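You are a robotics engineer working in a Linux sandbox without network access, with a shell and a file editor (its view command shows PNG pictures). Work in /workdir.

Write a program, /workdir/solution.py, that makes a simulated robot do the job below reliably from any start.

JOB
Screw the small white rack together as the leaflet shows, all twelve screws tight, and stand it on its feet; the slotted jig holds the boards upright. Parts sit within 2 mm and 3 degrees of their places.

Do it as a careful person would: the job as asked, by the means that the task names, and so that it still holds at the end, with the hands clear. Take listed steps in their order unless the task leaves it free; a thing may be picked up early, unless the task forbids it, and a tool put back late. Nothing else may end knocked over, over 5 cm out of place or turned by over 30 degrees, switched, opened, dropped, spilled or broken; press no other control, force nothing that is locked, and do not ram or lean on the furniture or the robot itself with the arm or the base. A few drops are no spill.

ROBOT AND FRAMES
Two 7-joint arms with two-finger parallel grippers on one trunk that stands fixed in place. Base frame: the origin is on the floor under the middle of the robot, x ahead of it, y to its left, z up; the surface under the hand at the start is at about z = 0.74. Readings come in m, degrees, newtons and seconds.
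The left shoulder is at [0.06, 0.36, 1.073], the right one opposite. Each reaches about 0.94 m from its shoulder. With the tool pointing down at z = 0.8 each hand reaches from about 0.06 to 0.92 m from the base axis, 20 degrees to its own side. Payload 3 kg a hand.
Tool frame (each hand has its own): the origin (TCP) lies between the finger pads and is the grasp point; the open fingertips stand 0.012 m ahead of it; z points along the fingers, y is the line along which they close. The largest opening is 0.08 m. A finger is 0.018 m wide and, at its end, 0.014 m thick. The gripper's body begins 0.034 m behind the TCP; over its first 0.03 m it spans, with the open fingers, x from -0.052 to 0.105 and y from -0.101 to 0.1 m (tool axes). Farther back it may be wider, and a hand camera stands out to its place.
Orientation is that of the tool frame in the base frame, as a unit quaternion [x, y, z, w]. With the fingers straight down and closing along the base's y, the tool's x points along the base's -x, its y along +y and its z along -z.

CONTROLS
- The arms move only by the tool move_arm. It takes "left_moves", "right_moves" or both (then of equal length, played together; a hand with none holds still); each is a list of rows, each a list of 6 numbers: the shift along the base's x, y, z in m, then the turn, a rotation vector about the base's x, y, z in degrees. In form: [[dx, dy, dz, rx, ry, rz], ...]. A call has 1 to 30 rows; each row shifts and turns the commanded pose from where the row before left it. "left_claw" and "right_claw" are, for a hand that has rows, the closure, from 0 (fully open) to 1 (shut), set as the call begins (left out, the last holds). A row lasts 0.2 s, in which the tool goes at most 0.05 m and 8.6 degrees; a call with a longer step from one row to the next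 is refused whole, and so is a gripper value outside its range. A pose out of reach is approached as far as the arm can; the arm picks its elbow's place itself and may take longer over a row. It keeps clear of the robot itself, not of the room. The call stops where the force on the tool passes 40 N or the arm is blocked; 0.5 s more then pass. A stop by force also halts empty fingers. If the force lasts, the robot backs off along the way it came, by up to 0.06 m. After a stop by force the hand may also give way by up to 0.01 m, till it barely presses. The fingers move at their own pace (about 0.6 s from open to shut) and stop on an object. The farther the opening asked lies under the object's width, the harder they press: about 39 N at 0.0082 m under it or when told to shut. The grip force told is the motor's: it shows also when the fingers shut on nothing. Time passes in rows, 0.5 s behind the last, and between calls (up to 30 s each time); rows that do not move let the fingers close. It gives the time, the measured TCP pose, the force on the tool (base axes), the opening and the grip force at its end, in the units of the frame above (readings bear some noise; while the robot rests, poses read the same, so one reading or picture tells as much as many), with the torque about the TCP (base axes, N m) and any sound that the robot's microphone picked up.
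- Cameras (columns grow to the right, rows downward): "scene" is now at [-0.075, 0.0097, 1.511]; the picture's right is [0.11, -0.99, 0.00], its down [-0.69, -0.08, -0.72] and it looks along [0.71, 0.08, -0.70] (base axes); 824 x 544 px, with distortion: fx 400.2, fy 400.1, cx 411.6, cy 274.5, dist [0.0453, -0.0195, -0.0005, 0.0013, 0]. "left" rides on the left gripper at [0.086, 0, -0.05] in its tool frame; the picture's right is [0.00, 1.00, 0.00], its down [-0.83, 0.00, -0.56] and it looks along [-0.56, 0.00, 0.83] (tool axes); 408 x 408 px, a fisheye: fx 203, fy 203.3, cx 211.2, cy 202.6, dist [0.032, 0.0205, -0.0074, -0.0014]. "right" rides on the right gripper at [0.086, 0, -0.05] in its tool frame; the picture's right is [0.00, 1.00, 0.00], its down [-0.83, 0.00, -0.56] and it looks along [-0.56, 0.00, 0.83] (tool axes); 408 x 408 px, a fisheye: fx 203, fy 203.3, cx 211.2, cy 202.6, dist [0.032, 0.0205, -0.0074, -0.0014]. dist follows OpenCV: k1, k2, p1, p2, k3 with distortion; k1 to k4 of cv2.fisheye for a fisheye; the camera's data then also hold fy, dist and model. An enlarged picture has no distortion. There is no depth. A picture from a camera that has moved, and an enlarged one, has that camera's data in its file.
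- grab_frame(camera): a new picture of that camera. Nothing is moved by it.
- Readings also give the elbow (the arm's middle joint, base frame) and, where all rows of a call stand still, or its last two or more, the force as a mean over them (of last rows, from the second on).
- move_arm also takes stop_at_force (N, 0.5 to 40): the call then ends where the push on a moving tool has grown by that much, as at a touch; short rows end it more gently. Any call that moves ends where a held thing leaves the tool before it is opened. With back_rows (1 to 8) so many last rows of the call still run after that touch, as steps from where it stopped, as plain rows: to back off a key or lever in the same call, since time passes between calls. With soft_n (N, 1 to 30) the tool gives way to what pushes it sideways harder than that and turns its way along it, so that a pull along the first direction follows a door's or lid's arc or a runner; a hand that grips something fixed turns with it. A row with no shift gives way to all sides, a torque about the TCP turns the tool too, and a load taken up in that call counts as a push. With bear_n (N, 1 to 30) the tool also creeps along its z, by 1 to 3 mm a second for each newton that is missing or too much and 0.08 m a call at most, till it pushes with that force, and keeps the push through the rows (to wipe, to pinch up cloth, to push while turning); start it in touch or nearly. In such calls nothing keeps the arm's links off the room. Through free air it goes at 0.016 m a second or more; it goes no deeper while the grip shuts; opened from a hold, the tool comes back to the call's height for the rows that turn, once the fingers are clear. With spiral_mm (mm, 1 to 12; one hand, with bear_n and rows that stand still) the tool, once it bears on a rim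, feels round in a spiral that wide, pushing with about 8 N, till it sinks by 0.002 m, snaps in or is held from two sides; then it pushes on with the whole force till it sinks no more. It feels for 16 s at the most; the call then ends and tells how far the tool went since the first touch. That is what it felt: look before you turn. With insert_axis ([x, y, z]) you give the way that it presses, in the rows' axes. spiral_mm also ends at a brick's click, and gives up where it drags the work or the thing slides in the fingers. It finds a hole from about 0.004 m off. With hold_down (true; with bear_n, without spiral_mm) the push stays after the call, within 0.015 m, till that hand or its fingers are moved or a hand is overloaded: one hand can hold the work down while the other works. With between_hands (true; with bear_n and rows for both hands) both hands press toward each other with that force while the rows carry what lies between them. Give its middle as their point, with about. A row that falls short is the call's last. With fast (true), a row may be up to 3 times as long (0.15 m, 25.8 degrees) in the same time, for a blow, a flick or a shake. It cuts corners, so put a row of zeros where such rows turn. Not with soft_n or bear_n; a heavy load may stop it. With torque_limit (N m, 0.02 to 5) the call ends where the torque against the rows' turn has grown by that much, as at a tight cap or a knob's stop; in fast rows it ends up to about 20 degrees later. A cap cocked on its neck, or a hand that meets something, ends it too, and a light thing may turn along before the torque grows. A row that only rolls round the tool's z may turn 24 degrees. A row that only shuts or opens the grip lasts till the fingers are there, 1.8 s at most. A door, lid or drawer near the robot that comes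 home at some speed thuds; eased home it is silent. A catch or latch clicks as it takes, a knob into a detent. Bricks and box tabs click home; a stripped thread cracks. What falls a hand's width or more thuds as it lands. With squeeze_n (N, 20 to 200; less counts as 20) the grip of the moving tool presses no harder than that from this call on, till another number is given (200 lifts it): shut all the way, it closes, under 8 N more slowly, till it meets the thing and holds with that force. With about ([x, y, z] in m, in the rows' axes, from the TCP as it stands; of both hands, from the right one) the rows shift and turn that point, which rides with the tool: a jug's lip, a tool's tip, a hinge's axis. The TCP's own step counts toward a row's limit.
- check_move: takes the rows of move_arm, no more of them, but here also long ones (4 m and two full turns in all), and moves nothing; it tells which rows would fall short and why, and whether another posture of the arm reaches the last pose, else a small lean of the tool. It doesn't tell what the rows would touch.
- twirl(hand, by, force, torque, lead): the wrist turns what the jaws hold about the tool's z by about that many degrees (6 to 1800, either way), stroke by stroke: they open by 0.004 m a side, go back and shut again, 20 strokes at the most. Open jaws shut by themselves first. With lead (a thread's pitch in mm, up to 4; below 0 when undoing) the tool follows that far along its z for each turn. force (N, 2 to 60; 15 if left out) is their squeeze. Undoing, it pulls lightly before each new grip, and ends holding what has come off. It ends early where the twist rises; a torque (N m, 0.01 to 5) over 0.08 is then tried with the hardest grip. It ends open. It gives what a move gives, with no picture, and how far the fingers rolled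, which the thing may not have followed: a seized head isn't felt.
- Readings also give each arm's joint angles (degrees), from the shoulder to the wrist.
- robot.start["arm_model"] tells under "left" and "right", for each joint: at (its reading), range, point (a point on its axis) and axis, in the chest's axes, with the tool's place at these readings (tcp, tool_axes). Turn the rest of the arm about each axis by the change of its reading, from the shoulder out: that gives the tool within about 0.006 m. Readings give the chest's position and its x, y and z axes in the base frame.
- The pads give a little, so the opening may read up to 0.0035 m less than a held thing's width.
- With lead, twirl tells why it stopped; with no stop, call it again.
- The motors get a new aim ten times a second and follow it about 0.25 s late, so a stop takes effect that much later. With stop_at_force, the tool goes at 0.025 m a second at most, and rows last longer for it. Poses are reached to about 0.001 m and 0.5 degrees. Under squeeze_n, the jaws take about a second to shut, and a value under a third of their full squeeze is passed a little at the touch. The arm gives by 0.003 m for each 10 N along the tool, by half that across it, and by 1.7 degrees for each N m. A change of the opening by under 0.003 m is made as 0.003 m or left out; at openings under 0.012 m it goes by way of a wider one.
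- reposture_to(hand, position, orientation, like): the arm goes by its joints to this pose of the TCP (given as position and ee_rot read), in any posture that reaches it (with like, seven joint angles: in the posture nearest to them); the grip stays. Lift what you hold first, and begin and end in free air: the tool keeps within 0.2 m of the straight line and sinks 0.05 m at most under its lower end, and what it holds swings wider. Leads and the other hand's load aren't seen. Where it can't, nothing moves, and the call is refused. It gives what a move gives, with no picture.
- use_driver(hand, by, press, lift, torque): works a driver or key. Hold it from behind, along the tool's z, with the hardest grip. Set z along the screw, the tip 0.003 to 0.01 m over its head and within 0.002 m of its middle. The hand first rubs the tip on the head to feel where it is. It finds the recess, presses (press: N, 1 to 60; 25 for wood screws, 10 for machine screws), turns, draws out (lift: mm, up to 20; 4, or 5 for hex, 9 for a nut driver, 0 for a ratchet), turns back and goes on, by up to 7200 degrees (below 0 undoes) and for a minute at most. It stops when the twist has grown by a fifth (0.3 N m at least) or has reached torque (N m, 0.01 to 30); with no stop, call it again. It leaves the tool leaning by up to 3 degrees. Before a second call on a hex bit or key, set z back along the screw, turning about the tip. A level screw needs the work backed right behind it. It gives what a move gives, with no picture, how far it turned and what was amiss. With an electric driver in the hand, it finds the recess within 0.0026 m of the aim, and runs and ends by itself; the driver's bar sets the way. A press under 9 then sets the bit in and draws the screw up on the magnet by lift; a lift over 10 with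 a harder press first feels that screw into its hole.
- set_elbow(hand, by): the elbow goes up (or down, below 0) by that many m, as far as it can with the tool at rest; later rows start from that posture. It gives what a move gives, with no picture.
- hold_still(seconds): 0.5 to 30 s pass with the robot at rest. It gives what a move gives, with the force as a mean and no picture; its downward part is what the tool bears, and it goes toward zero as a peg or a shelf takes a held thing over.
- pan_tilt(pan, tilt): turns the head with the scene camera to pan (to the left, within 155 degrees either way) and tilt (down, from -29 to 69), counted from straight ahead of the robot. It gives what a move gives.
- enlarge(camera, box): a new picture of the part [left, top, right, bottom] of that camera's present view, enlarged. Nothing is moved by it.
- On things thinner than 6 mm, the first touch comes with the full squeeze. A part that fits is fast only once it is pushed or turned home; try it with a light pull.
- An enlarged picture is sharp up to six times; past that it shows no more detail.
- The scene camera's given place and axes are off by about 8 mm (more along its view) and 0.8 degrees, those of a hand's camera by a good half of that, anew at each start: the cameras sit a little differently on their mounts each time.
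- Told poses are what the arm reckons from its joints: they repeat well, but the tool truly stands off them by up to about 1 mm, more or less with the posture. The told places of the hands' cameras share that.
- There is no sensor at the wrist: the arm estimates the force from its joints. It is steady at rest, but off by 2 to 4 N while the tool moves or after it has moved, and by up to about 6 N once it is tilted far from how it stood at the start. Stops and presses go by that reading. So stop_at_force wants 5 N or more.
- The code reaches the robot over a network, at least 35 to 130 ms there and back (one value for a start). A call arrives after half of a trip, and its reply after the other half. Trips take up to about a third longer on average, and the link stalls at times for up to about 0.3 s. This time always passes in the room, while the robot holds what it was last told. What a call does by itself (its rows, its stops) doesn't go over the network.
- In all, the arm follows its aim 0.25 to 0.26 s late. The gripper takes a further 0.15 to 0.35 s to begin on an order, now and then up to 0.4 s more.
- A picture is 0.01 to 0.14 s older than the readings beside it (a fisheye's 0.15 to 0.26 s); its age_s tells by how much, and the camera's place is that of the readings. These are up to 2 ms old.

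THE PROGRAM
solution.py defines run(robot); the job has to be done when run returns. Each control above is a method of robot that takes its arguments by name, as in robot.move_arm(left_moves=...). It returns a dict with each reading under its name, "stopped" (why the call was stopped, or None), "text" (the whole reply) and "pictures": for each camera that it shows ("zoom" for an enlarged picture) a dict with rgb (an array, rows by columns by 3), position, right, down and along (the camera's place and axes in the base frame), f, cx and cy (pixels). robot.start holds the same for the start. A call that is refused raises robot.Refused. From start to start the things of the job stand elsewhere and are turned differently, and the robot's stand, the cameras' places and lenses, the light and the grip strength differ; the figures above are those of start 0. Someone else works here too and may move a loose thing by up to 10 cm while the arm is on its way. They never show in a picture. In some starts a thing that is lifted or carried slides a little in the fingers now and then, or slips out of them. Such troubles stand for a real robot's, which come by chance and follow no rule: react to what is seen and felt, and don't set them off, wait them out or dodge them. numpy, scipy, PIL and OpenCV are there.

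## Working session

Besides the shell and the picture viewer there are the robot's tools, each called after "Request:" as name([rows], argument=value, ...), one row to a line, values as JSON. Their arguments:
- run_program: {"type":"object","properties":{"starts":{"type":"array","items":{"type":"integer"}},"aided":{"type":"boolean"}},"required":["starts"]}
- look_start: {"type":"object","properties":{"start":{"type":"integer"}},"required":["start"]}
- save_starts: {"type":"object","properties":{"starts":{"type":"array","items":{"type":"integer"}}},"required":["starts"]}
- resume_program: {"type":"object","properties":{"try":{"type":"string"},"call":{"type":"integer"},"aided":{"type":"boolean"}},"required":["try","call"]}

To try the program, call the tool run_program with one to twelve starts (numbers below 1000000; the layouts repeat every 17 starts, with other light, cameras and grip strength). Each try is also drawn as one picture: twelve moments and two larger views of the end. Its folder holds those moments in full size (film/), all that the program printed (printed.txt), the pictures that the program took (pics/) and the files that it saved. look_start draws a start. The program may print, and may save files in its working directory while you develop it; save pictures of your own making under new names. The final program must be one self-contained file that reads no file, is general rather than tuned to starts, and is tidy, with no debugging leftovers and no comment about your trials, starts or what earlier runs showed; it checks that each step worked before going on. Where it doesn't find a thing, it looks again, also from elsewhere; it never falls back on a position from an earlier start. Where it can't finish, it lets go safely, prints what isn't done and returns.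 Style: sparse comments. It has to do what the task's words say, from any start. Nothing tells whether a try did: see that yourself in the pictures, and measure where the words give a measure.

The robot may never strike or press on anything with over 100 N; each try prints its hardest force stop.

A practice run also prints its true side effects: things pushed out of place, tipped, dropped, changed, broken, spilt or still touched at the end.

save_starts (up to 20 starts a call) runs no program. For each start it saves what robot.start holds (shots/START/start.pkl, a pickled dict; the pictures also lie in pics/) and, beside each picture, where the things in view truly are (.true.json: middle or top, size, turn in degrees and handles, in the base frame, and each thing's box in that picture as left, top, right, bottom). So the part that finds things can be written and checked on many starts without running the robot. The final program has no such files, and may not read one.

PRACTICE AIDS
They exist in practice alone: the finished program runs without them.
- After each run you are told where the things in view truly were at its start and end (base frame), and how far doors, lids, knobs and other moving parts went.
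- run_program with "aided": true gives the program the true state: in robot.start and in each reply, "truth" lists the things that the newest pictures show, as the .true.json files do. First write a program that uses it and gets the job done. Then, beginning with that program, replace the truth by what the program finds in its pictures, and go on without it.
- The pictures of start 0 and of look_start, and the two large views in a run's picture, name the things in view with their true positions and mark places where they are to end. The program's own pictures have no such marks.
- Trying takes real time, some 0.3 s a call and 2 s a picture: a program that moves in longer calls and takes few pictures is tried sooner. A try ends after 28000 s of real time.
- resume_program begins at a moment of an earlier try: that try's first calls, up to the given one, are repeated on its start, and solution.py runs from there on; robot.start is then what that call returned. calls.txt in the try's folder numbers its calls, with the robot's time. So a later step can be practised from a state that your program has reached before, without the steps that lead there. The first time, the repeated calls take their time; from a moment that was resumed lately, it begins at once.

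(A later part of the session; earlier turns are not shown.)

```bash
cd /workdir && cat src/g_stock.py src/h_parts.py
```

```text
# ---------------------------------------------------------------- taking stock

FROM_ABOVE, FROM_CLOSE, FROM_AFAR = (0, 15, 10, 0.26, 0), (0, 15, -3, 0.17, 0), (0, 20, 10, 0.38, 0)


def block(name, *spans, pose=Pose()):
    return Thing(Shape(name, Boxes(*spans)), pose)


def facing(pose, yaw):
    """Of a symmetric thing's two poses, the one that heads nearer to the yaw."""
    return pose if abs(wrap(pose.yaw - yaw)) <= 90 else pose.turned(spin(Z * 180))


class Workshop(Bench):
    """Finds the things and keeps track of them."""

    def __init__(self, robot):
        super().__init__(robot)
        self.loose, self.tight, self.jig_home, self.jig_free = [], [], None, False

    def clear_view(self):
        for arm in sorted((self.left, self.right), key=lambda arm: abs(arm.told.p[1])):
            self.park(arm)
        return self.overview()

    def find(self, shape, views, height, turn=90, count=3):
        found = locate(shape, views, np.array([0.75, 0.05, self.table + height]), (0.25, 0.6), turn=turn, count=count)
        if found[0][1] < 0.25:
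            raise Trouble(f'cannot find the {shape.name}')
        return [pose for pose, _ in found]

    def find_frames(self, views):
        first, *others = self.find(LADDER, views, 0.02, count=5)
        second = next((pose for pose in others if pose.apart(first)[0] > 0.13), None)
        if second is None:
            raise Trouble('cannot find both frames')
        return sorted((first, second), key=lambda pose: abs(pose.p[1]))

    def find_table_front(self, views, limit):
        """The first long edge of the table top that lies nearer than the limit."""
        points = grid(Pose((limit - 0.1, 0, self.table)), (0.1, 0.35), 0.002)
        strength = cue_map('edge', views, points)[..., 0].mean(0)
        columns = np.nonzero(strength > 0.6 * strength.max())[0]
        return points[0, columns[-1], 0]

    def calibrate_arm(self, arm):
        top = self.table
        self.things = [block('unknown', [(0.55, 1.1), (-0.5, 0.65), (top, top + 0.11)],
                             [(0.78, 1.1), (-0.45, 0.3), (top, top + 0.23)])]
        views = self.clear_view()
        near, far = self.find_frames(views)
        holder = self.find(HOLDER, views, 0, turn=30)[0]
        self.things = [block('unknown', [(0.5, 1.1), (-0.6, 0.65), (top, top + 0.015)],
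                             [(near.p[0] + 0.05, 1.1), (-0.6, 0.65), (top, top + 0.045)],
                             [(0.55, 1.1), (far.p[1] + 0.05, 0.7), (top, top + 0.11)],
                             [(holder.p[0] + 0.04, 1.1), (-0.7, holder.p[1] + 0.1), (top, top + 0.23)])]
        frame = self.calibrate(arm, near)
        self.park(arm)
        return frame

    def calibrate_cameras(self):
        self.call('pan_tilt', pan=0, tilt=45)
        self.lens['scene'] = self.call('grab_frame', camera='scene')['pictures']['scene']
        poses = [self.persist(self.calibrate_arm, arm, tries=6) for arm in (self.left, self.right)]
        self.table = np.mean([pose.p[2] for pose in poses]) - THICK
        self.calibrate_scene(poses[1])

    def take_stock(self):
        views, top = self.clear_view(), self.table
        self.frames = [Thing(shape, pose.at_height(top + height))
                       for shape, pose, height in zip(FRAMES, self.find_frames(views), (THICK, CLEATS + THICK))]
        self.jig = Thing(JIG, self.find(JIG, views, JIG_HEIGHT)[0])
        self.holder = Thing(HOLDER, self.find(HOLDER, views, 0, turn=30)[0])
        self.driver = Thing(DRIVER, self.holder.pose @ Pose(DRIVER_HOLE))
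        self.hand_driver = Thing(Shape('hand driver', HAND_DRIVER), self.holder.pose)
        boards = self.find(BOARDS, views, 0.008 + BOARD_WIDTH / 2)[0]
        self.boards = [Thing(BOARD, boards @ Pose(Y * y)) for y in (-0.05, 0, 0.05)]
        self.table_front = self.find_table_front(views, min(thing.corners(0)[:, 0].min()
                                                            for thing in (self.holder, self.jig)) - 0.02)
        insert = block('insert', [(-0.15, 0.15), (-0.24, 0.1), (-0.056, -0.047)], pose=boards)
        self.things = [*self.frames, self.jig, self.holder, self.driver, self.hand_driver, *self.boards, insert,
                       self.backdrop(self.jig, 0.5, 0), self.backdrop(self.frames[1], 0.1, 0.3)]
        middle = (self.holder.corners(0)[:, 1].max() + insert.corners(0)[:, 1].min()) / 2
        self.work_place = Pose((self.table_front + 0.085, middle + 0.02, top + JIG_HEIGHT))

    def backdrop(self, thing, right, left):
        """The space behind a thing, where the leaflet leans."""
        x = max(thing.corners(0)[:, 0].max(), self.holder.corners(0)[:, 0].max()) + 0.035
        y = thing.corners(0)[:, 1]
        return block('backdrop', [(0, 0.3), (y.min() - right, y.max() + left), (0, 0.32)],
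                     pose=Pose((x, 0, self.table), spin(Y * 20)))

    def others(self, *things):
        return self.obstacles(things)

    def measure(self, thing, pose, views, free, reach, holes=4):
        """How well the views bear out a thing near a pose (0: not at all), and the pose. Holes count before edges."""
        shape, cover, support = thing.shape, self.others(thing), 0
        for arm in (self.left, self.right):
            cover += arm.hand(arm.told, load=arm.held is not thing)
        if shape not in FRAMES or self.loose:
            fitted, share, count = refine(shape, views, pose, free, (reach, 0.003, 0.0015, 0.001), cover=cover)
            self.note('edges', shape.name, count, round(share, 2), fitted.p.round(4), spin_of(fitted.R).round(2))
            if count >= 30 and share > 0.4:
                support, pose = count, fitted
        if len(shape.holes) and not (shape in FRAMES and self.loose):
            rough = pose if support else refine(shape, views, pose, FLAT, (reach,), hole_marks)[0]
            fitted, share, count = refine(shape, views, rough, free, (0.003, 0.002), hole_marks)
            self.note('holes', shape.name, count, round(share, 2), fitted.p.round(4), spin_of(fitted.R).round(2))
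            if count >= holes and share > 0.7:
                support, pose = support + 20 * count, fitted
        return support, pose

    def fit(self, thing, views, free=LEVEL, reach=0.006, holes=4):
        """Update a thing's pose from the views, if they bear it out."""
        support, thing.pose = self.measure(thing, thing.pose, views, free, reach, holes)
        return support > 0

    def glance(self, arm, thing):
        """Close pictures of a thing from where the hand is."""
        if thing.shape in (*FRAMES, SHELVES):
            return [arm.look(thing.pose(rectangle((u - 0.014, u + 0.014), (-0.055, 0.055))[:, 0])) for u in (-PITCH, 0, PITCH)]
        if thing.shape is JIG:
            return [arm.look(thing.pose(rectangle((-0.065, 0.065), (y - 0.04, y + 0.04))[:, 0])) for y in (-PITCH, 0, PITCH)]
        if thing is arm.held and thing.shape is BOARD:
            return [arm.look(thing.pose(Boxes([span, (-0.012, 0.012), (0.04, 0.055)]).corners()))
                    for span in ((-0.09, -0.03), (0.03, 0.09))]
        return [arm.look(thing.corners(0.015))]

    def check_grip(self, arm, free, turns=(0,)):
        """Measure how the held thing sits in the fingers, in which it may have turned; gives the views."""
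        thing = arm.held
        views = self.glance(arm, thing)
        tool = views[0].tool
        support, pose = max((self.measure(thing, tool @ Pose(R=spin(Y * turn)) @ arm.grip, views, free, 0.006) for turn in turns),
                            key=lambda measured: measured[0])
        if support:
            thing.pose, arm.grip = pose, tool.inverse() @ pose
        return views

    def places(self, arm, thing, width):
        """Where a thing may be: where it was, then what the hand's camera and the head's turn up around there."""
        last = thing.pose
        yield last
        for by_hand in (True, False):
            thing.pose = last
            if by_hand and not self.take_stance(arm, last.p, FROM_AFAR, width):
                continue
            views = [arm.look(thing.corners(0.08))] if by_hand else self.clear_view()
            found = locate(LADDER if thing.shape in FRAMES else thing.shape, views, last.p, (0.13, 0.13), last.yaw, 40)
            measured = [self.measure(thing, facing(pose, last.yaw), views, FLAT, 0.01) for pose, _ in found]
            yield from (pose for _, pose in sorted(measured, key=lambda pair: -pair[0])[:2 if by_hand else 3])
        thing.pose = last

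    def sight(self, arm, thing, stance, free=LEVEL, width=None):
        """Measure a thing with the hand's camera, searching for it if it has moved; gives the views."""
        for pose in self.places(arm, thing, width):
            thing.pose = pose
            if self.take_stance(arm, pose.p, stance, width):
                views = self.glance(arm, thing)
                if self.fit(thing, views, free, holes=5):
                    return views
        raise Trouble(f'cannot find the {thing.shape.name} again')


# ---------------------------------------------------------------- frames, jig and boards

def frame_grips():
    """Tool poses on a lying frame with the width they meet, the best first."""
    places = [(0, 0, 90, 0.016), (0.04, 0.0555, 0, THICK), (0.04, -0.0555, 0, THICK)]
    for (u, v, yaw, width), tilt, side, roll in itertools.product(places, (10, 25, 35), (0, 180), (0, 180)):
        R = attitude(yaw + side, tilt, roll)
        yield Pose((u, v, reach_down(R) - 0.0105), R), width


BOARD_GRIP = Pose((-0.01, 0, BOARD_WIDTH / 2 - 0.013), attitude(0, 10))
UPRIGHT = spin(Y * 90) @ spin(X * 180)
CORNER = np.array([BOARD_LENGTH / 2, 0, BOARD_WIDTH / 2])
DOWN = dict(insert_axis=[0, 0, -1], feel=True)


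def slot_offset(view, rim, pitch=0.0001):
    """How far to the side of its expected place on the rim a slot shows."""
    tones = view.plan(grid(rim, (0.0025, 0.015), pitch)).mean(axis=(1, 2))
    steps = np.gradient(cv2.GaussianBlur(tones[None], (0, 0), 2.5)[0])
    width = round(SLOT_RIM / pitch)
    match = np.sqrt(np.maximum(-steps[:-width], 0) * np.maximum(steps[width:], 0))
    return (match.argmax() - (len(match) - 1) / 2) * pitch if match.max() > 0.015 else 0.0


class Joiner(Workshop):
    """Handles the frames, the jig and the boards."""

    def choose(self, arm, thing, grips, goals):
        """A grip that serves both where the thing is and at one of the goals."""
        boxes = self.others(thing)
        for (grip, width), goal in itertools.product(grips, goals):
            if all(self.room(arm, [pose @ grip + Z * 0.04, pose @ grip], boxes, width + 0.014) > 0.001
                   for pose in (thing.pose, goal)):
                return grip, width, goal
        raise Trouble(f'no grip on the {thing.shape.name} is within reach')

    def grasp(self, arm, thing, grip, width, hover=0.04, free=LEVEL):
        """Hover over the grip, look once more, go down and shut the fingers."""
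        self.travel(arm, thing.pose @ grip + Z * hover, width=width + 0.014, rest=2)
        before = thing.pose
        if not self.fit(thing, self.glance(arm, thing), free) or before.apart(thing.pose)[0] > 0.01:
            raise Trouble(f'the {thing.shape.name} is not where it was')
        goal = thing.pose @ grip
        arm.move(goal + Z * 0.014, step=0.02)
        arm.move(goal, step=0.005, stop_at_force=12)
        arm.take(thing, width)

    def set_down(self, arm, goal, width, hover=0.03):
        tool = arm.carrying(goal)
        self.travel(arm, tool + Z * hover)
        arm.move(tool + Z * 0.008, step=0.015)
        arm.move(tool - Z * 0.002, step=0.003, feel=True, stop_at_force=8)
        arm.release(width)
        arm.back_off(Z * 0.04)

    def inspect_frame(self, frame):
        """Measure a frame and see which way its round corner lies."""
        self.sight(self.left, frame, FROM_ABOVE, FREE)
        self.take_stance(self.left, frame.pose.p - X * 0.12 * abs(frame.pose.R[0, 0]), FROM_ABOVE)
        ends = [self.left.look(frame.pose(rectangle((u - 0.05, u + 0.05), (-0.08, 0.08))[:, 0])) for u in (-0.145, 0.145)]
        frame.shape, frame.pose = identify_frame(ends, frame.pose)

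    def clear_work_place(self):
        """Lay the first frame on the second."""
        arm, (first, second) = self.left, self.frames
        if not arm.held:
            for frame in (second, first):
                self.inspect_frame(frame)
            if first.shape is second.shape:
                raise Trouble('the frames do not look like a pair')
            goals = [second.pose @ Pose((0.02, 0, THICK), spin(Z * turn)) @ Pose(-X * 0.02) for turn in (0, 180)]
            grip, width, self.pile = self.choose(arm, first, frame_grips(), goals)
            self.grasp(arm, first, grip, width)
        arm.move(arm.aim + Z * 0.03, step=0.015)
        self.set_down(arm, self.pile, arm.width + 0.014)
        self.park(arm)

    def drag_jig(self, goal):
        """Drag the jig with the open fingertips on its top."""
        arm, jig = self.left, self.jig
        for tilt, back, yaw in ((15, 0.01, 0), (22, 0.01, 0), (30, 0.01, 0), (30, 0.025, -15), (38, 0.035, -20)):
            R = attitude(yaw, tilt)
            grip = Pose((-back, 0, reach_down(R)), R)
            poses = [jig.pose @ grip + Z * 0.025, jig.pose @ grip, *(jig.pose @ grip).toward(goal @ grip, 0.03, 5)]
            if self.room(arm, poses, self.others(jig), OPEN) > 0.002:
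                break
        else:
            raise Trouble('the jig is out of reach')
        self.travel(arm, poses[0])
        arm.raise_elbow()
        arm.move(poses[1], step=0.008)
        arm.move(rest=4, bear_n=27, **DOWN)
        arm.move(poses[-1], step=0.008, turn=1.5, bear_n=27, **DOWN)
        arm.back_off(Z * 0.04)

    def fetch_jig(self):
        jig, goal = self.jig, self.work_place
        for attempt in range(7):
            self.sight(self.left, jig, FROM_ABOVE, FLAT, OPEN)
            self.jig_home = self.jig_home or jig.pose
            distance, angle = jig.pose.apart(goal)
            if distance < 0.01 + 0.002 * attempt and angle < 4 + attempt:
                return self.park(self.left)
            # The arm gives and the fingers slip, so the hand goes a little farther than the jig is to.
            beyond = -np.sign(jig.pose.yaw) * min(abs(jig.pose.yaw), 2 + attempt)
            self.drag_jig(goal.turned(spin(Z * beyond)) + unit(goal.p - jig.pose.p) * 0.006)
            jig.pose = goal
        raise Trouble('the jig does not slide')

    def in_slot(self, slot):
        return self.jig.pose @ Pose((0, slot * PITCH, BOARD_LENGTH / 2 - SLOT_DEPTH), UPRIGHT)

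    def entering(self, slot, ahead, depth, lean=0):
        """The tool pose with the held board's near corner so far from its place in the slot's mouth."""
        seat, axes = self.in_slot(slot), self.jig.pose.R
        return self.left.carrying(Pose.holding(CORNER, seat(CORNER) + axes @ [ahead, 0, SLOT_DEPTH - depth],
                                               spin(-axes[:, 1] * lean) @ seat.R))

    def lead_in(self, slot, aside):
        """Put the board's near corner in, swing the board upright along the slot's end and push; tells whether it is in."""
        arm, jig, free = self.left, self.jig, FREE[[0, 1, 2, 4, 5]]
        view = self.check_grip(arm, free, (0, 7, -7))[-1]
        window = jig.pose.local(view.hit(view.project(arm.held.pose(CORNER)), jig.pose.p))[0] - 0.0035
        offset = slot_offset(view, jig.pose @ Pose((window, slot * PITCH, 0)))
        self.note('slot', offset * 1e3, window)
        jig.pose += jig.pose.R[:, 1] * offset
        corner, before, start = arm.grip(CORNER), arm.grip, self.entering(slot, 0.006, -0.005, 8)
        arm.settle(start + jig.pose.R[:, 1] * aside, corner, 3)
        trim = start.inverse() @ arm.aim
        for path, step, force in (([(0.006, 0.007, 8)], 0.002, 8), ([(-0.001, 0.007, 8), (-0.002, 0.007, 0)], 0.002, 10),
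                                  ([(-0.001, 0.015, 0), (0, SLOT_DEPTH + 0.006, 0)], 0.003, 10)):
            if arm.move(*(self.entering(slot, *place) @ trim for place in path), step=step, turn=1.2, about=corner,
                        feel=True, stop_at_force=force):
                break
        short = arm.told.p[2] - self.entering(slot, 0, SLOT_DEPTH).p[2]
        self.note('short', short * 1e3, path, arm.force, arm.reading('wrist_torque'))
        if SLOT_DEPTH / 2 > short > 0.004:
            arm.move(rest=5, bear_n=18, **DOWN)
            short = arm.told.p[2] - self.entering(slot, 0, SLOT_DEPTH).p[2]
        if short < 0.007:
            self.check_grip(arm, free, (0, 7, -7, 15, -15))
            self.note('turned', before.apart(arm.grip))
            if before.apart(arm.grip)[1] < 4:
                return True
        arm.back_off(Z * max(SLOT_DEPTH + 0.01 - short, 0.01), step=0.005)
        return False

    def insert_board(self, board, slot):
        arm = self.left
        if arm.held:
            self.travel(arm, arm.aim + [-0.05, 0.15, 0.15])
            self.sight(self.right, self.jig, FROM_ABOVE, FLAT)
            self.park(self.right)
        else:
            self.sight(arm, self.jig, FROM_ABOVE, FLAT, OPEN)
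            self.sight(arm, board, FROM_ABOVE, FLAT)
            self.grasp(arm, board, BOARD_GRIP, THICK, free=FLAT)
            arm.move(arm.aim + Z * 0.045, step=0.015)
        for aside in (0, 0, -0.0012, 0.0012):
            self.travel(arm, self.entering(slot, 0.006, -0.02, 8), margin=0.004)
            arm.move(self.entering(slot, 0.006, -0.01, 8), step=0.004, rest=2, stop_at_force=10)
            if self.lead_in(slot, aside):
                break
        else:
            raise Trouble('the board does not go into its slot')
        arm.release(0.034)
        arm.back_off(self.jig.pose.R @ [-0.05, 0, 0.01], step=0.02)
        board.pose = self.in_slot(slot)

    def stand_boards(self):
        for board, slot in zip(self.boards, (-1, 0, 1)):
            self.persist(self.insert_board, board, slot)
        self.shelves = Thing(SHELVES, self.jig.pose @ Pose.flat(0, 0, BOARD_LENGTH - SLOT_DEPTH, 90))
        self.things = [thing for thing in self.things if thing not in self.boards] + [self.shelves]

    def find_holes(self, thing):
        """Where the six holes of the standing boards or of a frame on them are, seen from close above."""
        views = self.sight(self.left, thing, FROM_CLOSE, FLAT, OPEN)
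        places = thing.pose(HOLES)
        for k, place in enumerate(places):
            pixel = find_hole(views[k // 2], Pose(place), thing.shape.radius, 0.002)
            if pixel is not None:
                places[k] = views[k // 2].hit(pixel, place)
        self.note('holes at', (thing.pose.local(places) - HOLES)[:, :2].ravel() * 1e3)
        return places

    def lay_frame(self, frame):
        """Lay the frame on the boards with its holes over their pilot holes."""
        arm, shelves = self.left, self.shelves
        if arm.held:
            self.set_down(arm, self.pile, arm.width + 0.014)
        pilots = self.find_holes(shelves)
        goal = shelves.pose + Z * THICK
        grip, width, _ = self.choose(arm, frame, frame_grips(), [goal])
        # The arm's small errors depend on its posture, so the boards are sighted from where the frame will be held.
        self.travel(arm, goal @ grip + Z * 0.01, rest=2)
        aim = refine(SHELVES, self.glance(arm, shelves), shelves.pose, FLAT, (0.004, 0.002), hole_marks)
        self.note('aim', aim[1:], (aim[0].p - shelves.pose.p) * 1e3, aim[0].yaw - shelves.pose.yaw)
        aim = aim[0] + Z * THICK
        self.sight(arm, frame, FROM_ABOVE, FREE)
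        self.pile = frame.pose
        for attempt in range(3):
            self.grasp(arm, frame, grip, width, free=FREE)
            if attempt:
                arm.move(arm.aim + Z * 0.004, step=0.004, rest=2)
            else:
                arm.move(arm.aim + Z * 0.03, step=0.015)
                self.travel(arm, arm.carrying(aim) + Z * 0.02, rest=2)
            self.check_grip(arm, FREE)
            arm.move(arm.carrying(aim) + Z * 0.003, step=0.008, rest=2)
            arm.settle(arm.carrying(aim) + Z * 0.003, arm.grip.p, 3)
            arm.move(arm.aim - Z * 0.003, step=0.002, rest=1)
            arm.release(width + 0.012)
            arm.back_off(Z * 0.03, step=0.01)
            frame.pose = goal
            self.misses = (pilots - self.find_holes(frame)) * [1, 1, 0]
            self.note('misses', self.misses[:, :2].ravel() * 1e3)
            if np.linalg.norm((goal(HOLES) - frame.pose(HOLES))[:, :2], axis=1).max() < 0.0011:
                break
        self.frame, self.loose, self.tight = frame, [], []
```

```bash
cd /workdir && cat src/h_tool.py src/j_driving.py src/k_rack.py
```

```text
# ---------------------------------------------------------------- the electric driver

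DRIVER_GRIP = Pose((0, 0, 0.198), attitude(0, 35))
PAST_DRIVER = (0, 35, -20, 0.38, 0)


class Toolkeeper(Joiner):
    """Takes the electric driver, aims it and puts it back."""

    def check_holder(self):
        self.sight(self.right, self.holder, PAST_DRIVER, FLAT)
        self.hand_driver.pose = self.holder.pose

    def take_driver(self):
        arm, driver = self.right, self.driver
        if arm.held is not driver:
            self.check_holder()
            driver.pose = self.holder.pose @ Pose(DRIVER_HOLE)
            goal = driver.pose @ DRIVER_GRIP
            self.travel(arm, goal - goal.R[:, 2] * 0.06, width=0.066)
            arm.move(goal, step=0.01, stop_at_force=10)
            arm.settle(goal, tries=1)
            arm.take(driver, 0.042)
        if (rise := self.table + STAND + 0.013 - self.bit()[2]) > 0.002:
            arm.move(arm.aim + Z * rise, step=0.008, stop_at_force=20)

    def return_driver(self):
        arm = self.right
        self.take_driver()
        self.check_holder()
        seat = arm.carrying(self.holder.pose @ Pose(DRIVER_HOLE))
        self.travel(arm, seat + Z * (STAND + 0.004), margin=0.005, rest=2)
        arm.settle(seat + Z * (STAND - PLATE + 0.003), arm.grip.p)
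        self.note('down', arm.move(seat - Z * 0.002, step=0.004, feel=True, stop_at_force=8), (arm.told.p - seat.p) * 1e3, arm.force)
        if arm.told.p[2] > seat.p[2] + 0.01:
            arm.move(rest=3, bear_n=7, spiral_mm=4, **DOWN)
            self.note('spiral', (arm.told.p - seat.p) * 1e3)
        if arm.told.p[2] > seat.p[2] + 0.01:
            arm.back_off(Z * (seat.p[2] + STAND + 0.01 - arm.told.p[2]), step=0.008)
            raise Trouble('the driver does not go into its stand')
        arm.release(0.066)
        arm.back_off(-seat.R[:, 2] * 0.06, step=0.015)

    def bit(self):
        return self.right.told(self.right.grip.p)

    def aim_bit(self, place):
        arm = self.right
        arm.settle(Pose.holding(arm.grip.p, place, arm.aim.R), arm.grip.p)

    def upright_over(self, place, height, clear):
        """The tool pose that holds the upright thing with its origin so high over a place, turned to be in reach."""
        arm, boxes = self.right, self.obstacles() + self.left.body()
        bearing = heading(place - arm.links.shoulder)
        for yaw in bearing + np.array([-15, -5, -25, 5, -35, 15]):
            pose = arm.carrying(Pose.flat(*(place + Z * height), yaw))
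            if (self.room(arm, [pose + level(bearing) * 0.008], Boxes()) > 0
                    and arm.hand(pose - Z * clear, load=False).gap(boxes) > 0.004):
                return pose
        raise Trouble('the place is out of reach')


# ---------------------------------------------------------------- driving screws

RECESS, BIT_RADIUS = 0.003, 0.0029
AROUND = [(0, 0), (-1, 0), (1, 0), (0, 1), (0, -1), (-1.4, 1.2), (1.4, -1.2), (1.4, 1.2), (-1.4, -1.2)]
HOLE_RIM, HEAD_RIM = (COUNTERSINK, 3, 115), (HEAD_RADIUS, 65, 180)


def rim_marks(view, disc, pose, reach, cover):
    """Marks on a dark disc, given as its radius and the span of angles from the camera's side that are free."""
    near = heading(pose.local(view.pose.p))
    spokes = np.array([level(near + sign * angle) for angle in range(*disc[1:], 6) for sign in (-1, 1)])
    return trace(view, pose, spokes * disc[0], np.cross(Z, spokes), reach, cover, dark=True)


def find_rim(views, place, disc):
    pose, share, _ = refine(disc, views, Pose(place), FREE[:len(views) + 1], (0.003, 0.0015, 0.0006), rim_marks)
    return pose.p if share > 0.65 else None


def find_stud(views, hole):
    """Where a hole and the head of the screw in it are, as the second of two views shows them."""
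    places = [find_rim([view], hole, HOLE_RIM) for view in views]
    if any(place is None for place in places):
        raise Trouble('the hole is not where it was')
    views[0].pose += places[1] - places[0]
    for height in (0.0145, 0.009, 0.003):
        head = find_rim(views, places[1] + Z * height, HEAD_RIM)
        if head is not None and np.linalg.norm((head - places[1])[:2]) < 0.0035:
            return places[1], head
    raise Trouble('no screw shows in the hole')


def find_bit(view, pose, pitch=0.0002):
    """A point on the ray to the tip of a bit near the pose, which shows dark before the white frame."""
    side = unit(np.cross(Z, pose.local(view.pose.p)))
    points = grid(pose @ Pose(R=np.c_[side, Z, np.cross(side, Z)]), (0.011, 0.024), pitch)
    plan = cv2.GaussianBlur(view.plan(points)[..., 2], (0, 0), 1)
    y, x = np.mgrid[-15:33, -25:26] * pitch
    outside = abs(x) - np.minimum(0.0003 + 0.42 * y, BIT_RADIUS)
    score = 1.0
    for sign in (-1, 1):
        light, dark = ((sign * x >= 0) & (abs(outside - band) < 0.0006) for band in (0.0006, -0.0006))
        dark &= y > 0
        score *= np.maximum(cv2.matchTemplate(plan, np.float32(light / light.sum() - dark / dark.sum()), cv2.TM_CCORR), 0)
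    _, contrast, _, (column, row) = cv2.minMaxLoc(score)
    if contrast < 0.2 ** 2:
        raise Trouble('the tip of the bit does not show')
    return points[row + 15, column + 25]


class Driller(Fitter):
    """Works the electric driver."""

    def around(self, step):
        yaw = self.driver.pose.yaw
        return [(level(yaw) * along + level(yaw + 90) * across) * step for along, across in AROUND]

    def gauge_bit(self, rung):
        """Measure where the bit's tip is in the hand: by a picture of it before a rung, and by a touch on that."""
        arm = self.right
        hover = self.upright_over(rung, PROUD + 0.014, 0.035)
        tip, ray = hover(arm.grip.p), hover.R @ (arm.grip.p - arm.mount.p)
        self.travel(arm, hover + (rung - tip + ray * (tip - rung)[2] / ray[2]), margin=0.005, rest=2)
        view = arm.look(self.driver.pose(Boxes([(-0.012, 0.012), (-0.012, 0.012), (-0.005, 0.015)]).corners()))
        ray = view.tool.local(find_bit(view, view.tool @ arm.grip)) - arm.mount.p

        def place_tip(longer):
            axis = arm.grip.R[:, 2]
            tip = arm.mount.p + ray * ((arm.grip.p - arm.mount.p) @ axis - longer) / (ray @ axis)
            self.note('bit', arm.grip.local(tip) * 1e3)
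            arm.grip = Pose(tip, spin_between(arm.grip.p, tip) @ arm.grip.R)

        place_tip(0)
        above = Pose.holding(arm.grip.p, rung + Z * 0.008, arm.aim.R)
        if not (arm.move(above + Z * 0.012, above, step=0.005, feel=True, stop_at_force=6)
                or arm.move(above - Z * 0.02, step=0.0015, feel=True, stop_at_force=5)):
            raise Trouble('the frame is not felt under the bit')
        longer = arm.exact()(arm.grip.p)[2] - rung[2]
        arm.back_off(Z * (PROUD + 0.014), step=0.015)
        if abs(longer) > 0.012:
            raise Trouble('the frame is not felt under the bit')
        place_tip(longer)

    def look_at_stud(self, index, sides=(0.07, 0)):
        arm, views, expected = self.right, [], self.frame.pose(HOLES[index])
        hover = self.upright_over(expected, PROUD + 0.014, 0.035)
        for side in sides:
            self.travel(arm, hover - hover.R[:, 1] * side, margin=0.005, rest=2)
            views.append(arm.look(expected + STUD.grown(0.01).corners()))
        hole, head = find_stud(views, expected)
        self.note('stud', index, (hole - expected) * 1e3, (head - hole) * 1e3)
        self.frame.pose += (hole - expected) / 2
        return hole, head

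    def seat_bit(self, head):
        arm = self.right
        for offset in self.around(0.0012)[:5]:
            arm.move(arm.aim + (head + offset + Z * 0.003 - self.bit()), step=0.008, rest=2)
            self.aim_bit(head + offset + Z * 0.003)
            arm.move(arm.aim - Z * 0.006, step=0.002, rest=5, bear_n=5, **DOWN)
            depth = head[2] - self.bit()[2]
            self.note('seat', (self.bit() - head) * 1e3, arm.force)
            if RECESS / 2 < depth < RECESS + 0.003:
                return
            arm.back_off(Z * (depth + 0.003), step=0.003)
            if depth > RECESS:
                break
        arm.move(arm.aim + Z * 0.012)
        raise Trouble('the bit does not find the recess')

    def start_screw(self, pilot):
        """Hang a screw that stands beside its pilot hole over it by the bit's magnet, and press till it bites."""
        arm, start = self.right, self.bit()[2]
        for offset in self.around(0.0013):
            arm.back_off(Z * 0.004, step=0.002, rest=2)
            self.aim_bit(np.r_[pilot[:2], start + 0.001] + offset)
            arm.move(arm.aim - Z * 0.002, arm.aim - Z * 0.004 - level(self.driver.pose.yaw) * 0.001, step=0.001)
            arm.move(rest=10, bear_n=12, **DOWN)
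            self.note('pressed', (self.bit() - pilot) * 1e3, arm.force)
            if self.bit()[2] < start - 0.002:
                return
        arm.back_off(Z * 0.008, step=0.002)
        raise Trouble('the screw does not bite')

    def run_driver(self, depth):
        """Press on the seated driver, which starts it, till it stalls; gives the height of its tip then."""
        arm = self.right
        arm.move(arm.aim - Z * depth, step=0.0006, bear_n=24, **DOWN)
        for _ in range(8):
            last = self.bit()[2]
            arm.move(rest=8, bear_n=28, **DOWN)
            self.note('run', (self.bit()[2] - self.frame.pose.p[2]) * 1e3, arm.force, arm.reading('wrist_torque'))
            if self.bit()[2] > last - 0.0003:
                break
        stalled = self.bit()[2]
        arm.back_off(Z * 0.012, step=0.004)
        arm.move(arm.aim + Z * 0.022)
        return stalled

    def drive(self, index):
        """Drive a screw till the driver stalls with its head flush."""
        self.take_driver()
        if self.frame_moved:
            self.sight(self.right, self.frame, PAST_DRIVER, FLAT)
        self.frame_moved = True
        self.gauge_bit(self.frame.pose(HOLES[index] * X))
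        hole, head = self.look_at_stud(index)
        self.frame_moved, proud = False, head[2] - hole[2]
        if proud < 0.005 and index not in self.begun:
            self.loose.remove(index)
            self.used, self.counted = self.used - 1, False
            return
        self.seat_bit(head)
        if proud > PROUD - 0.0015:
            self.start_screw(hole + self.misses[index] * (not self.tight))
        self.begun.add(index)
        sunk = hole[2] - self.run_driver(min(proud, PROUD - 0.003))
        self.frame_moved = True
        hole, head = self.look_at_stud(index, (0, 0.07))
        self.frame_moved = False
        if sunk < RECESS - 0.0015 or head[2] > hole[2] + 0.0022:
            raise Trouble('the screw does not go home')
        self.loose.remove(index)
        self.tight.append(index)

    def screw_frame(self):
        """Fix the frame that lies on the boards, from the bottom board to the top one."""
        self.begun = set()
        for _ in range(4):
            for index in sorted(range(len(HOLES)), key=lambda k: self.frame.pose(HOLES[k]) @ [0.3, 1, 0]):
                if index not in self.loose + self.tight:
                    self.persist(self.set_screw, index, tries=8)
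            self.park(self.left)
            for index in sorted(self.loose):
                self.persist(self.drive, index, tries=6)
                if index not in self.tight:
                    break
            self.persist(self.return_driver)
            if len(self.tight) == len(HOLES):
                return
        raise Trouble('screws keep falling out of their holes')


# ---------------------------------------------------------------- turning the rack

RACK_GRIP = Pose((0.026 - BOARD_WIDTH / 2, 0, -0.124), attitude(0, 90, 180))
UNDERSIDE = Pose((0, 0, -THICK - BOARD_LENGTH), spin(X * 180))
FOOT = 0.135


class Builder(Driller):
    """Turns the rack over and stands it up."""

    def take_rack(self, frames):
        """Grip the middle board by its near edge. The rack has the axes of its upper frame."""
        arm, top = self.left, self.frame
        self.park(self.right)
        self.sight(arm, top, FROM_ABOVE, FLAT, OPEN)
        self.shelves.pose = top.pose - Z * THICK
        if not self.jig_free:
            self.jig.pose = Pose.flat(*top.pose.p[:2], self.jig.pose.p[2], top.pose.yaw - 90)
        boards = SHELVES.solid.at(Pose(-Z * THICK))
        solid = boards + top.shape.solid
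        if len(frames) > 1:
            solid += frames[0].shape.solid.at(UNDERSIDE @ Pose(Z * THICK))
        rack = Thing(Shape('rack', solid, edges=boards.edges()), top.pose)

        def grip():
            return facing(rack.pose @ Pose(R=spin(Z * 90)), 0) @ RACK_GRIP

        self.travel(arm, grip() - X * 0.1, rest=2)
        view = arm.look(rack.pose(boards.corners()))
        cover = self.others(self.shelves, *frames) + arm.hand(view.tool)
        seen, share, count = refine(rack.shape, [view], rack.pose, cover=cover)
        self.note('rack', share, count, (seen.p - rack.pose.p) * 1e3, seen.yaw - rack.pose.yaw)
        if share < 0.3 or seen.apart(rack.pose)[0] > 0.006:
            raise Trouble('the rack is not where it was')
        arm.move(grip() - X * 0.045, width=0.05)
        arm.move(grip(), step=0.005, stop_at_force=12)
        arm.take(rack, THICK)
        self.things = [thing for thing in self.things if thing not in (self.shelves, *frames)] + [rack]

    def return_jig(self):
        """Push the jig home by the rack that stands in it, and lift the rack out."""
        arm, jig, home = self.left, self.jig, self.jig_home
        if not self.jig_free:
            in_hand = jig.pose.inverse() @ arm.aim
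            for short in (0.005, 0.015, 0.025, 0.035):
                goal = Pose(home.p - X * short, jig.pose.R)
                way = arm.aim.toward(goal @ in_hand, 0.02, 8)
                if self.room(arm, way + [way[-1] + Z * 0.05], Boxes(), start=arm.joints) > 0:
                    break
            try:
                arm.move(way[-1], step=0.008)
            finally:
                jig.pose = arm.told @ in_hand.inverse()
            self.note('pushed', jig.pose.p - home.p, arm.force)
            arm.move(arm.aim - X * 0.001, arm.aim + Z * (SLOT_DEPTH + 0.02), step=0.005)
            self.note('lifted', arm.force, arm.reading('wrist_torque'))
            self.jig_free = True

    def turn_rack(self, goal, way):
        """Roll the held rack about the fingers, the given way round, set it down at the goal and let go."""
        arm, rack = self.left, self.left.held
        tool = arm.carrying(goal)
        above = tool.at_height(self.table + 0.205)
        left = wrap(spin_of(tool.R @ arm.aim.R.T)[0] - 100 * way) + 100 * way
        arm.move(arm.aim + Z * 0.02, step=0.008)
        arm.move(above.turned(spin(-X * left)), step=0.015)
        self.note('above', arm.force, arm.reading('wrist_torque'))
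        arm.move(above.turned(spin(-X * left / 2)), above, turn=5)
        self.note('turned', arm.force, arm.reading('wrist_torque'), arm.joints)
        arm.move(tool + Z * 0.012, step=0.012)
        self.note('down', arm.move(tool - Z * 0.002, step=0.002, feel=True, stop_at_force=16), (arm.told.p - tool.p) * 1e3, arm.force)
        if arm.told.p[2] > tool.p[2] + 0.008:
            arm.back_off(Z * 0.02, step=0.008)
            raise Trouble('the rack does not come down on the table')
        arm.release(0.04)
        arm.back_off(-X * 0.1, step=0.015)
        rack.pose = goal

    def flip_rack(self):
        """Lay the rack on its first frame, with the boards' free ends up."""
        first, arm = self.frames[0], self.left
        if not arm.held:
            self.take_rack([first])
        rack = arm.held
        self.return_jig()
        x, y, _ = self.work_place.p
        self.turn_rack(Pose((x - 0.005, y + 0.02, self.table), spin(X * 180) @ spin(Z * 90)), 1)
        first.pose, self.shelves.pose = rack.pose, rack.pose @ UNDERSIDE
        self.things = [thing for thing in self.things if thing is not rack] + [first, self.shelves]

    def stand_rack(self):
        if not self.left.held:
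            self.take_rack(self.frames)
        x, y, _ = self.work_place.p
        self.turn_rack(Pose((x + 0.005, y + 0.1, self.table + FOOT), spin(-X * 90) @ spin(-Z * 90)), -1)

    def check_rack(self):
        rack = self.things[-1]
        self.clear_view()
        shape = Shape('rack', rack.shape.solid, edges=rack.shape.solid.edges())
        pose, share, count = refine(shape, [self.scene(rack.corners())], rack.pose, reaches=(0.01, 0.005, 0.003))
        self.note('standing', share, count, (pose.p - rack.pose.p) * 1e3)
        if share < 0.4:
            raise Trouble('the rack is not seen on its feet')

    def let_go(self, arm):
        """Put down what the hand holds and take it away."""
        if arm.held is self.driver:
            with contextlib.suppress(Trouble):
                self.return_driver()
        if arm.held:
            arm.move(arm.aim - Z * (arm.held.corners(0.005)[:, 2].max() - self.table), step=0.005, feel=True, stop_at_force=12)
            arm.release(min(arm.width + 0.02, OPEN))
            arm.back_off(-arm.aim.R[:, 2] * 0.06, step=0.015)
        self.park(arm)

    def steps(self):
        """The job's steps, each with the number of tries that it gets."""
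        return [('find the parts', self.calibrate_cameras, 2),
                ('find the parts', self.take_stock, 3),
                ('clear the work place', self.clear_work_place, 4),
                ('clear the work place', self.gather_screws, 10),
                ('fetch the jig', self.fetch_jig, 4),
                ('lay out the screws', self.gather_screws, 12),
                ('stand the boards in the jig', self.stand_boards, 1),
                ('lay the first frame on them', lambda: self.lay_frame(self.frames[0]), 4),
                ('screw it down', self.screw_frame, 1),
                ('turn the rack over and put the jig back', self.flip_rack, 4),
                ('lay the second frame on the boards', lambda: self.lay_frame(self.frames[1]), 4),
                ('screw that down', self.screw_frame, 1),
                ('stand the rack on its feet', self.stand_rack, 4),
                ('see that it stands', self.check_rack, 2)]


def run(robot):
    builder = Builder(robot)
    steps = builder.steps()
    for number, (_, step, tries) in enumerate(steps):
        try:
            builder.persist(step, tries=tries)
        except Exception as trouble:
            for arm in (builder.right, builder.left):
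                    builder.let_go(arm)
            print(f'Stopped: {trouble}. Not done:', '; '.join(dict.fromkeys(name for name, *_ in steps[number:])))
            return
    print('The rack is screwed together and stands on its feet.')
```

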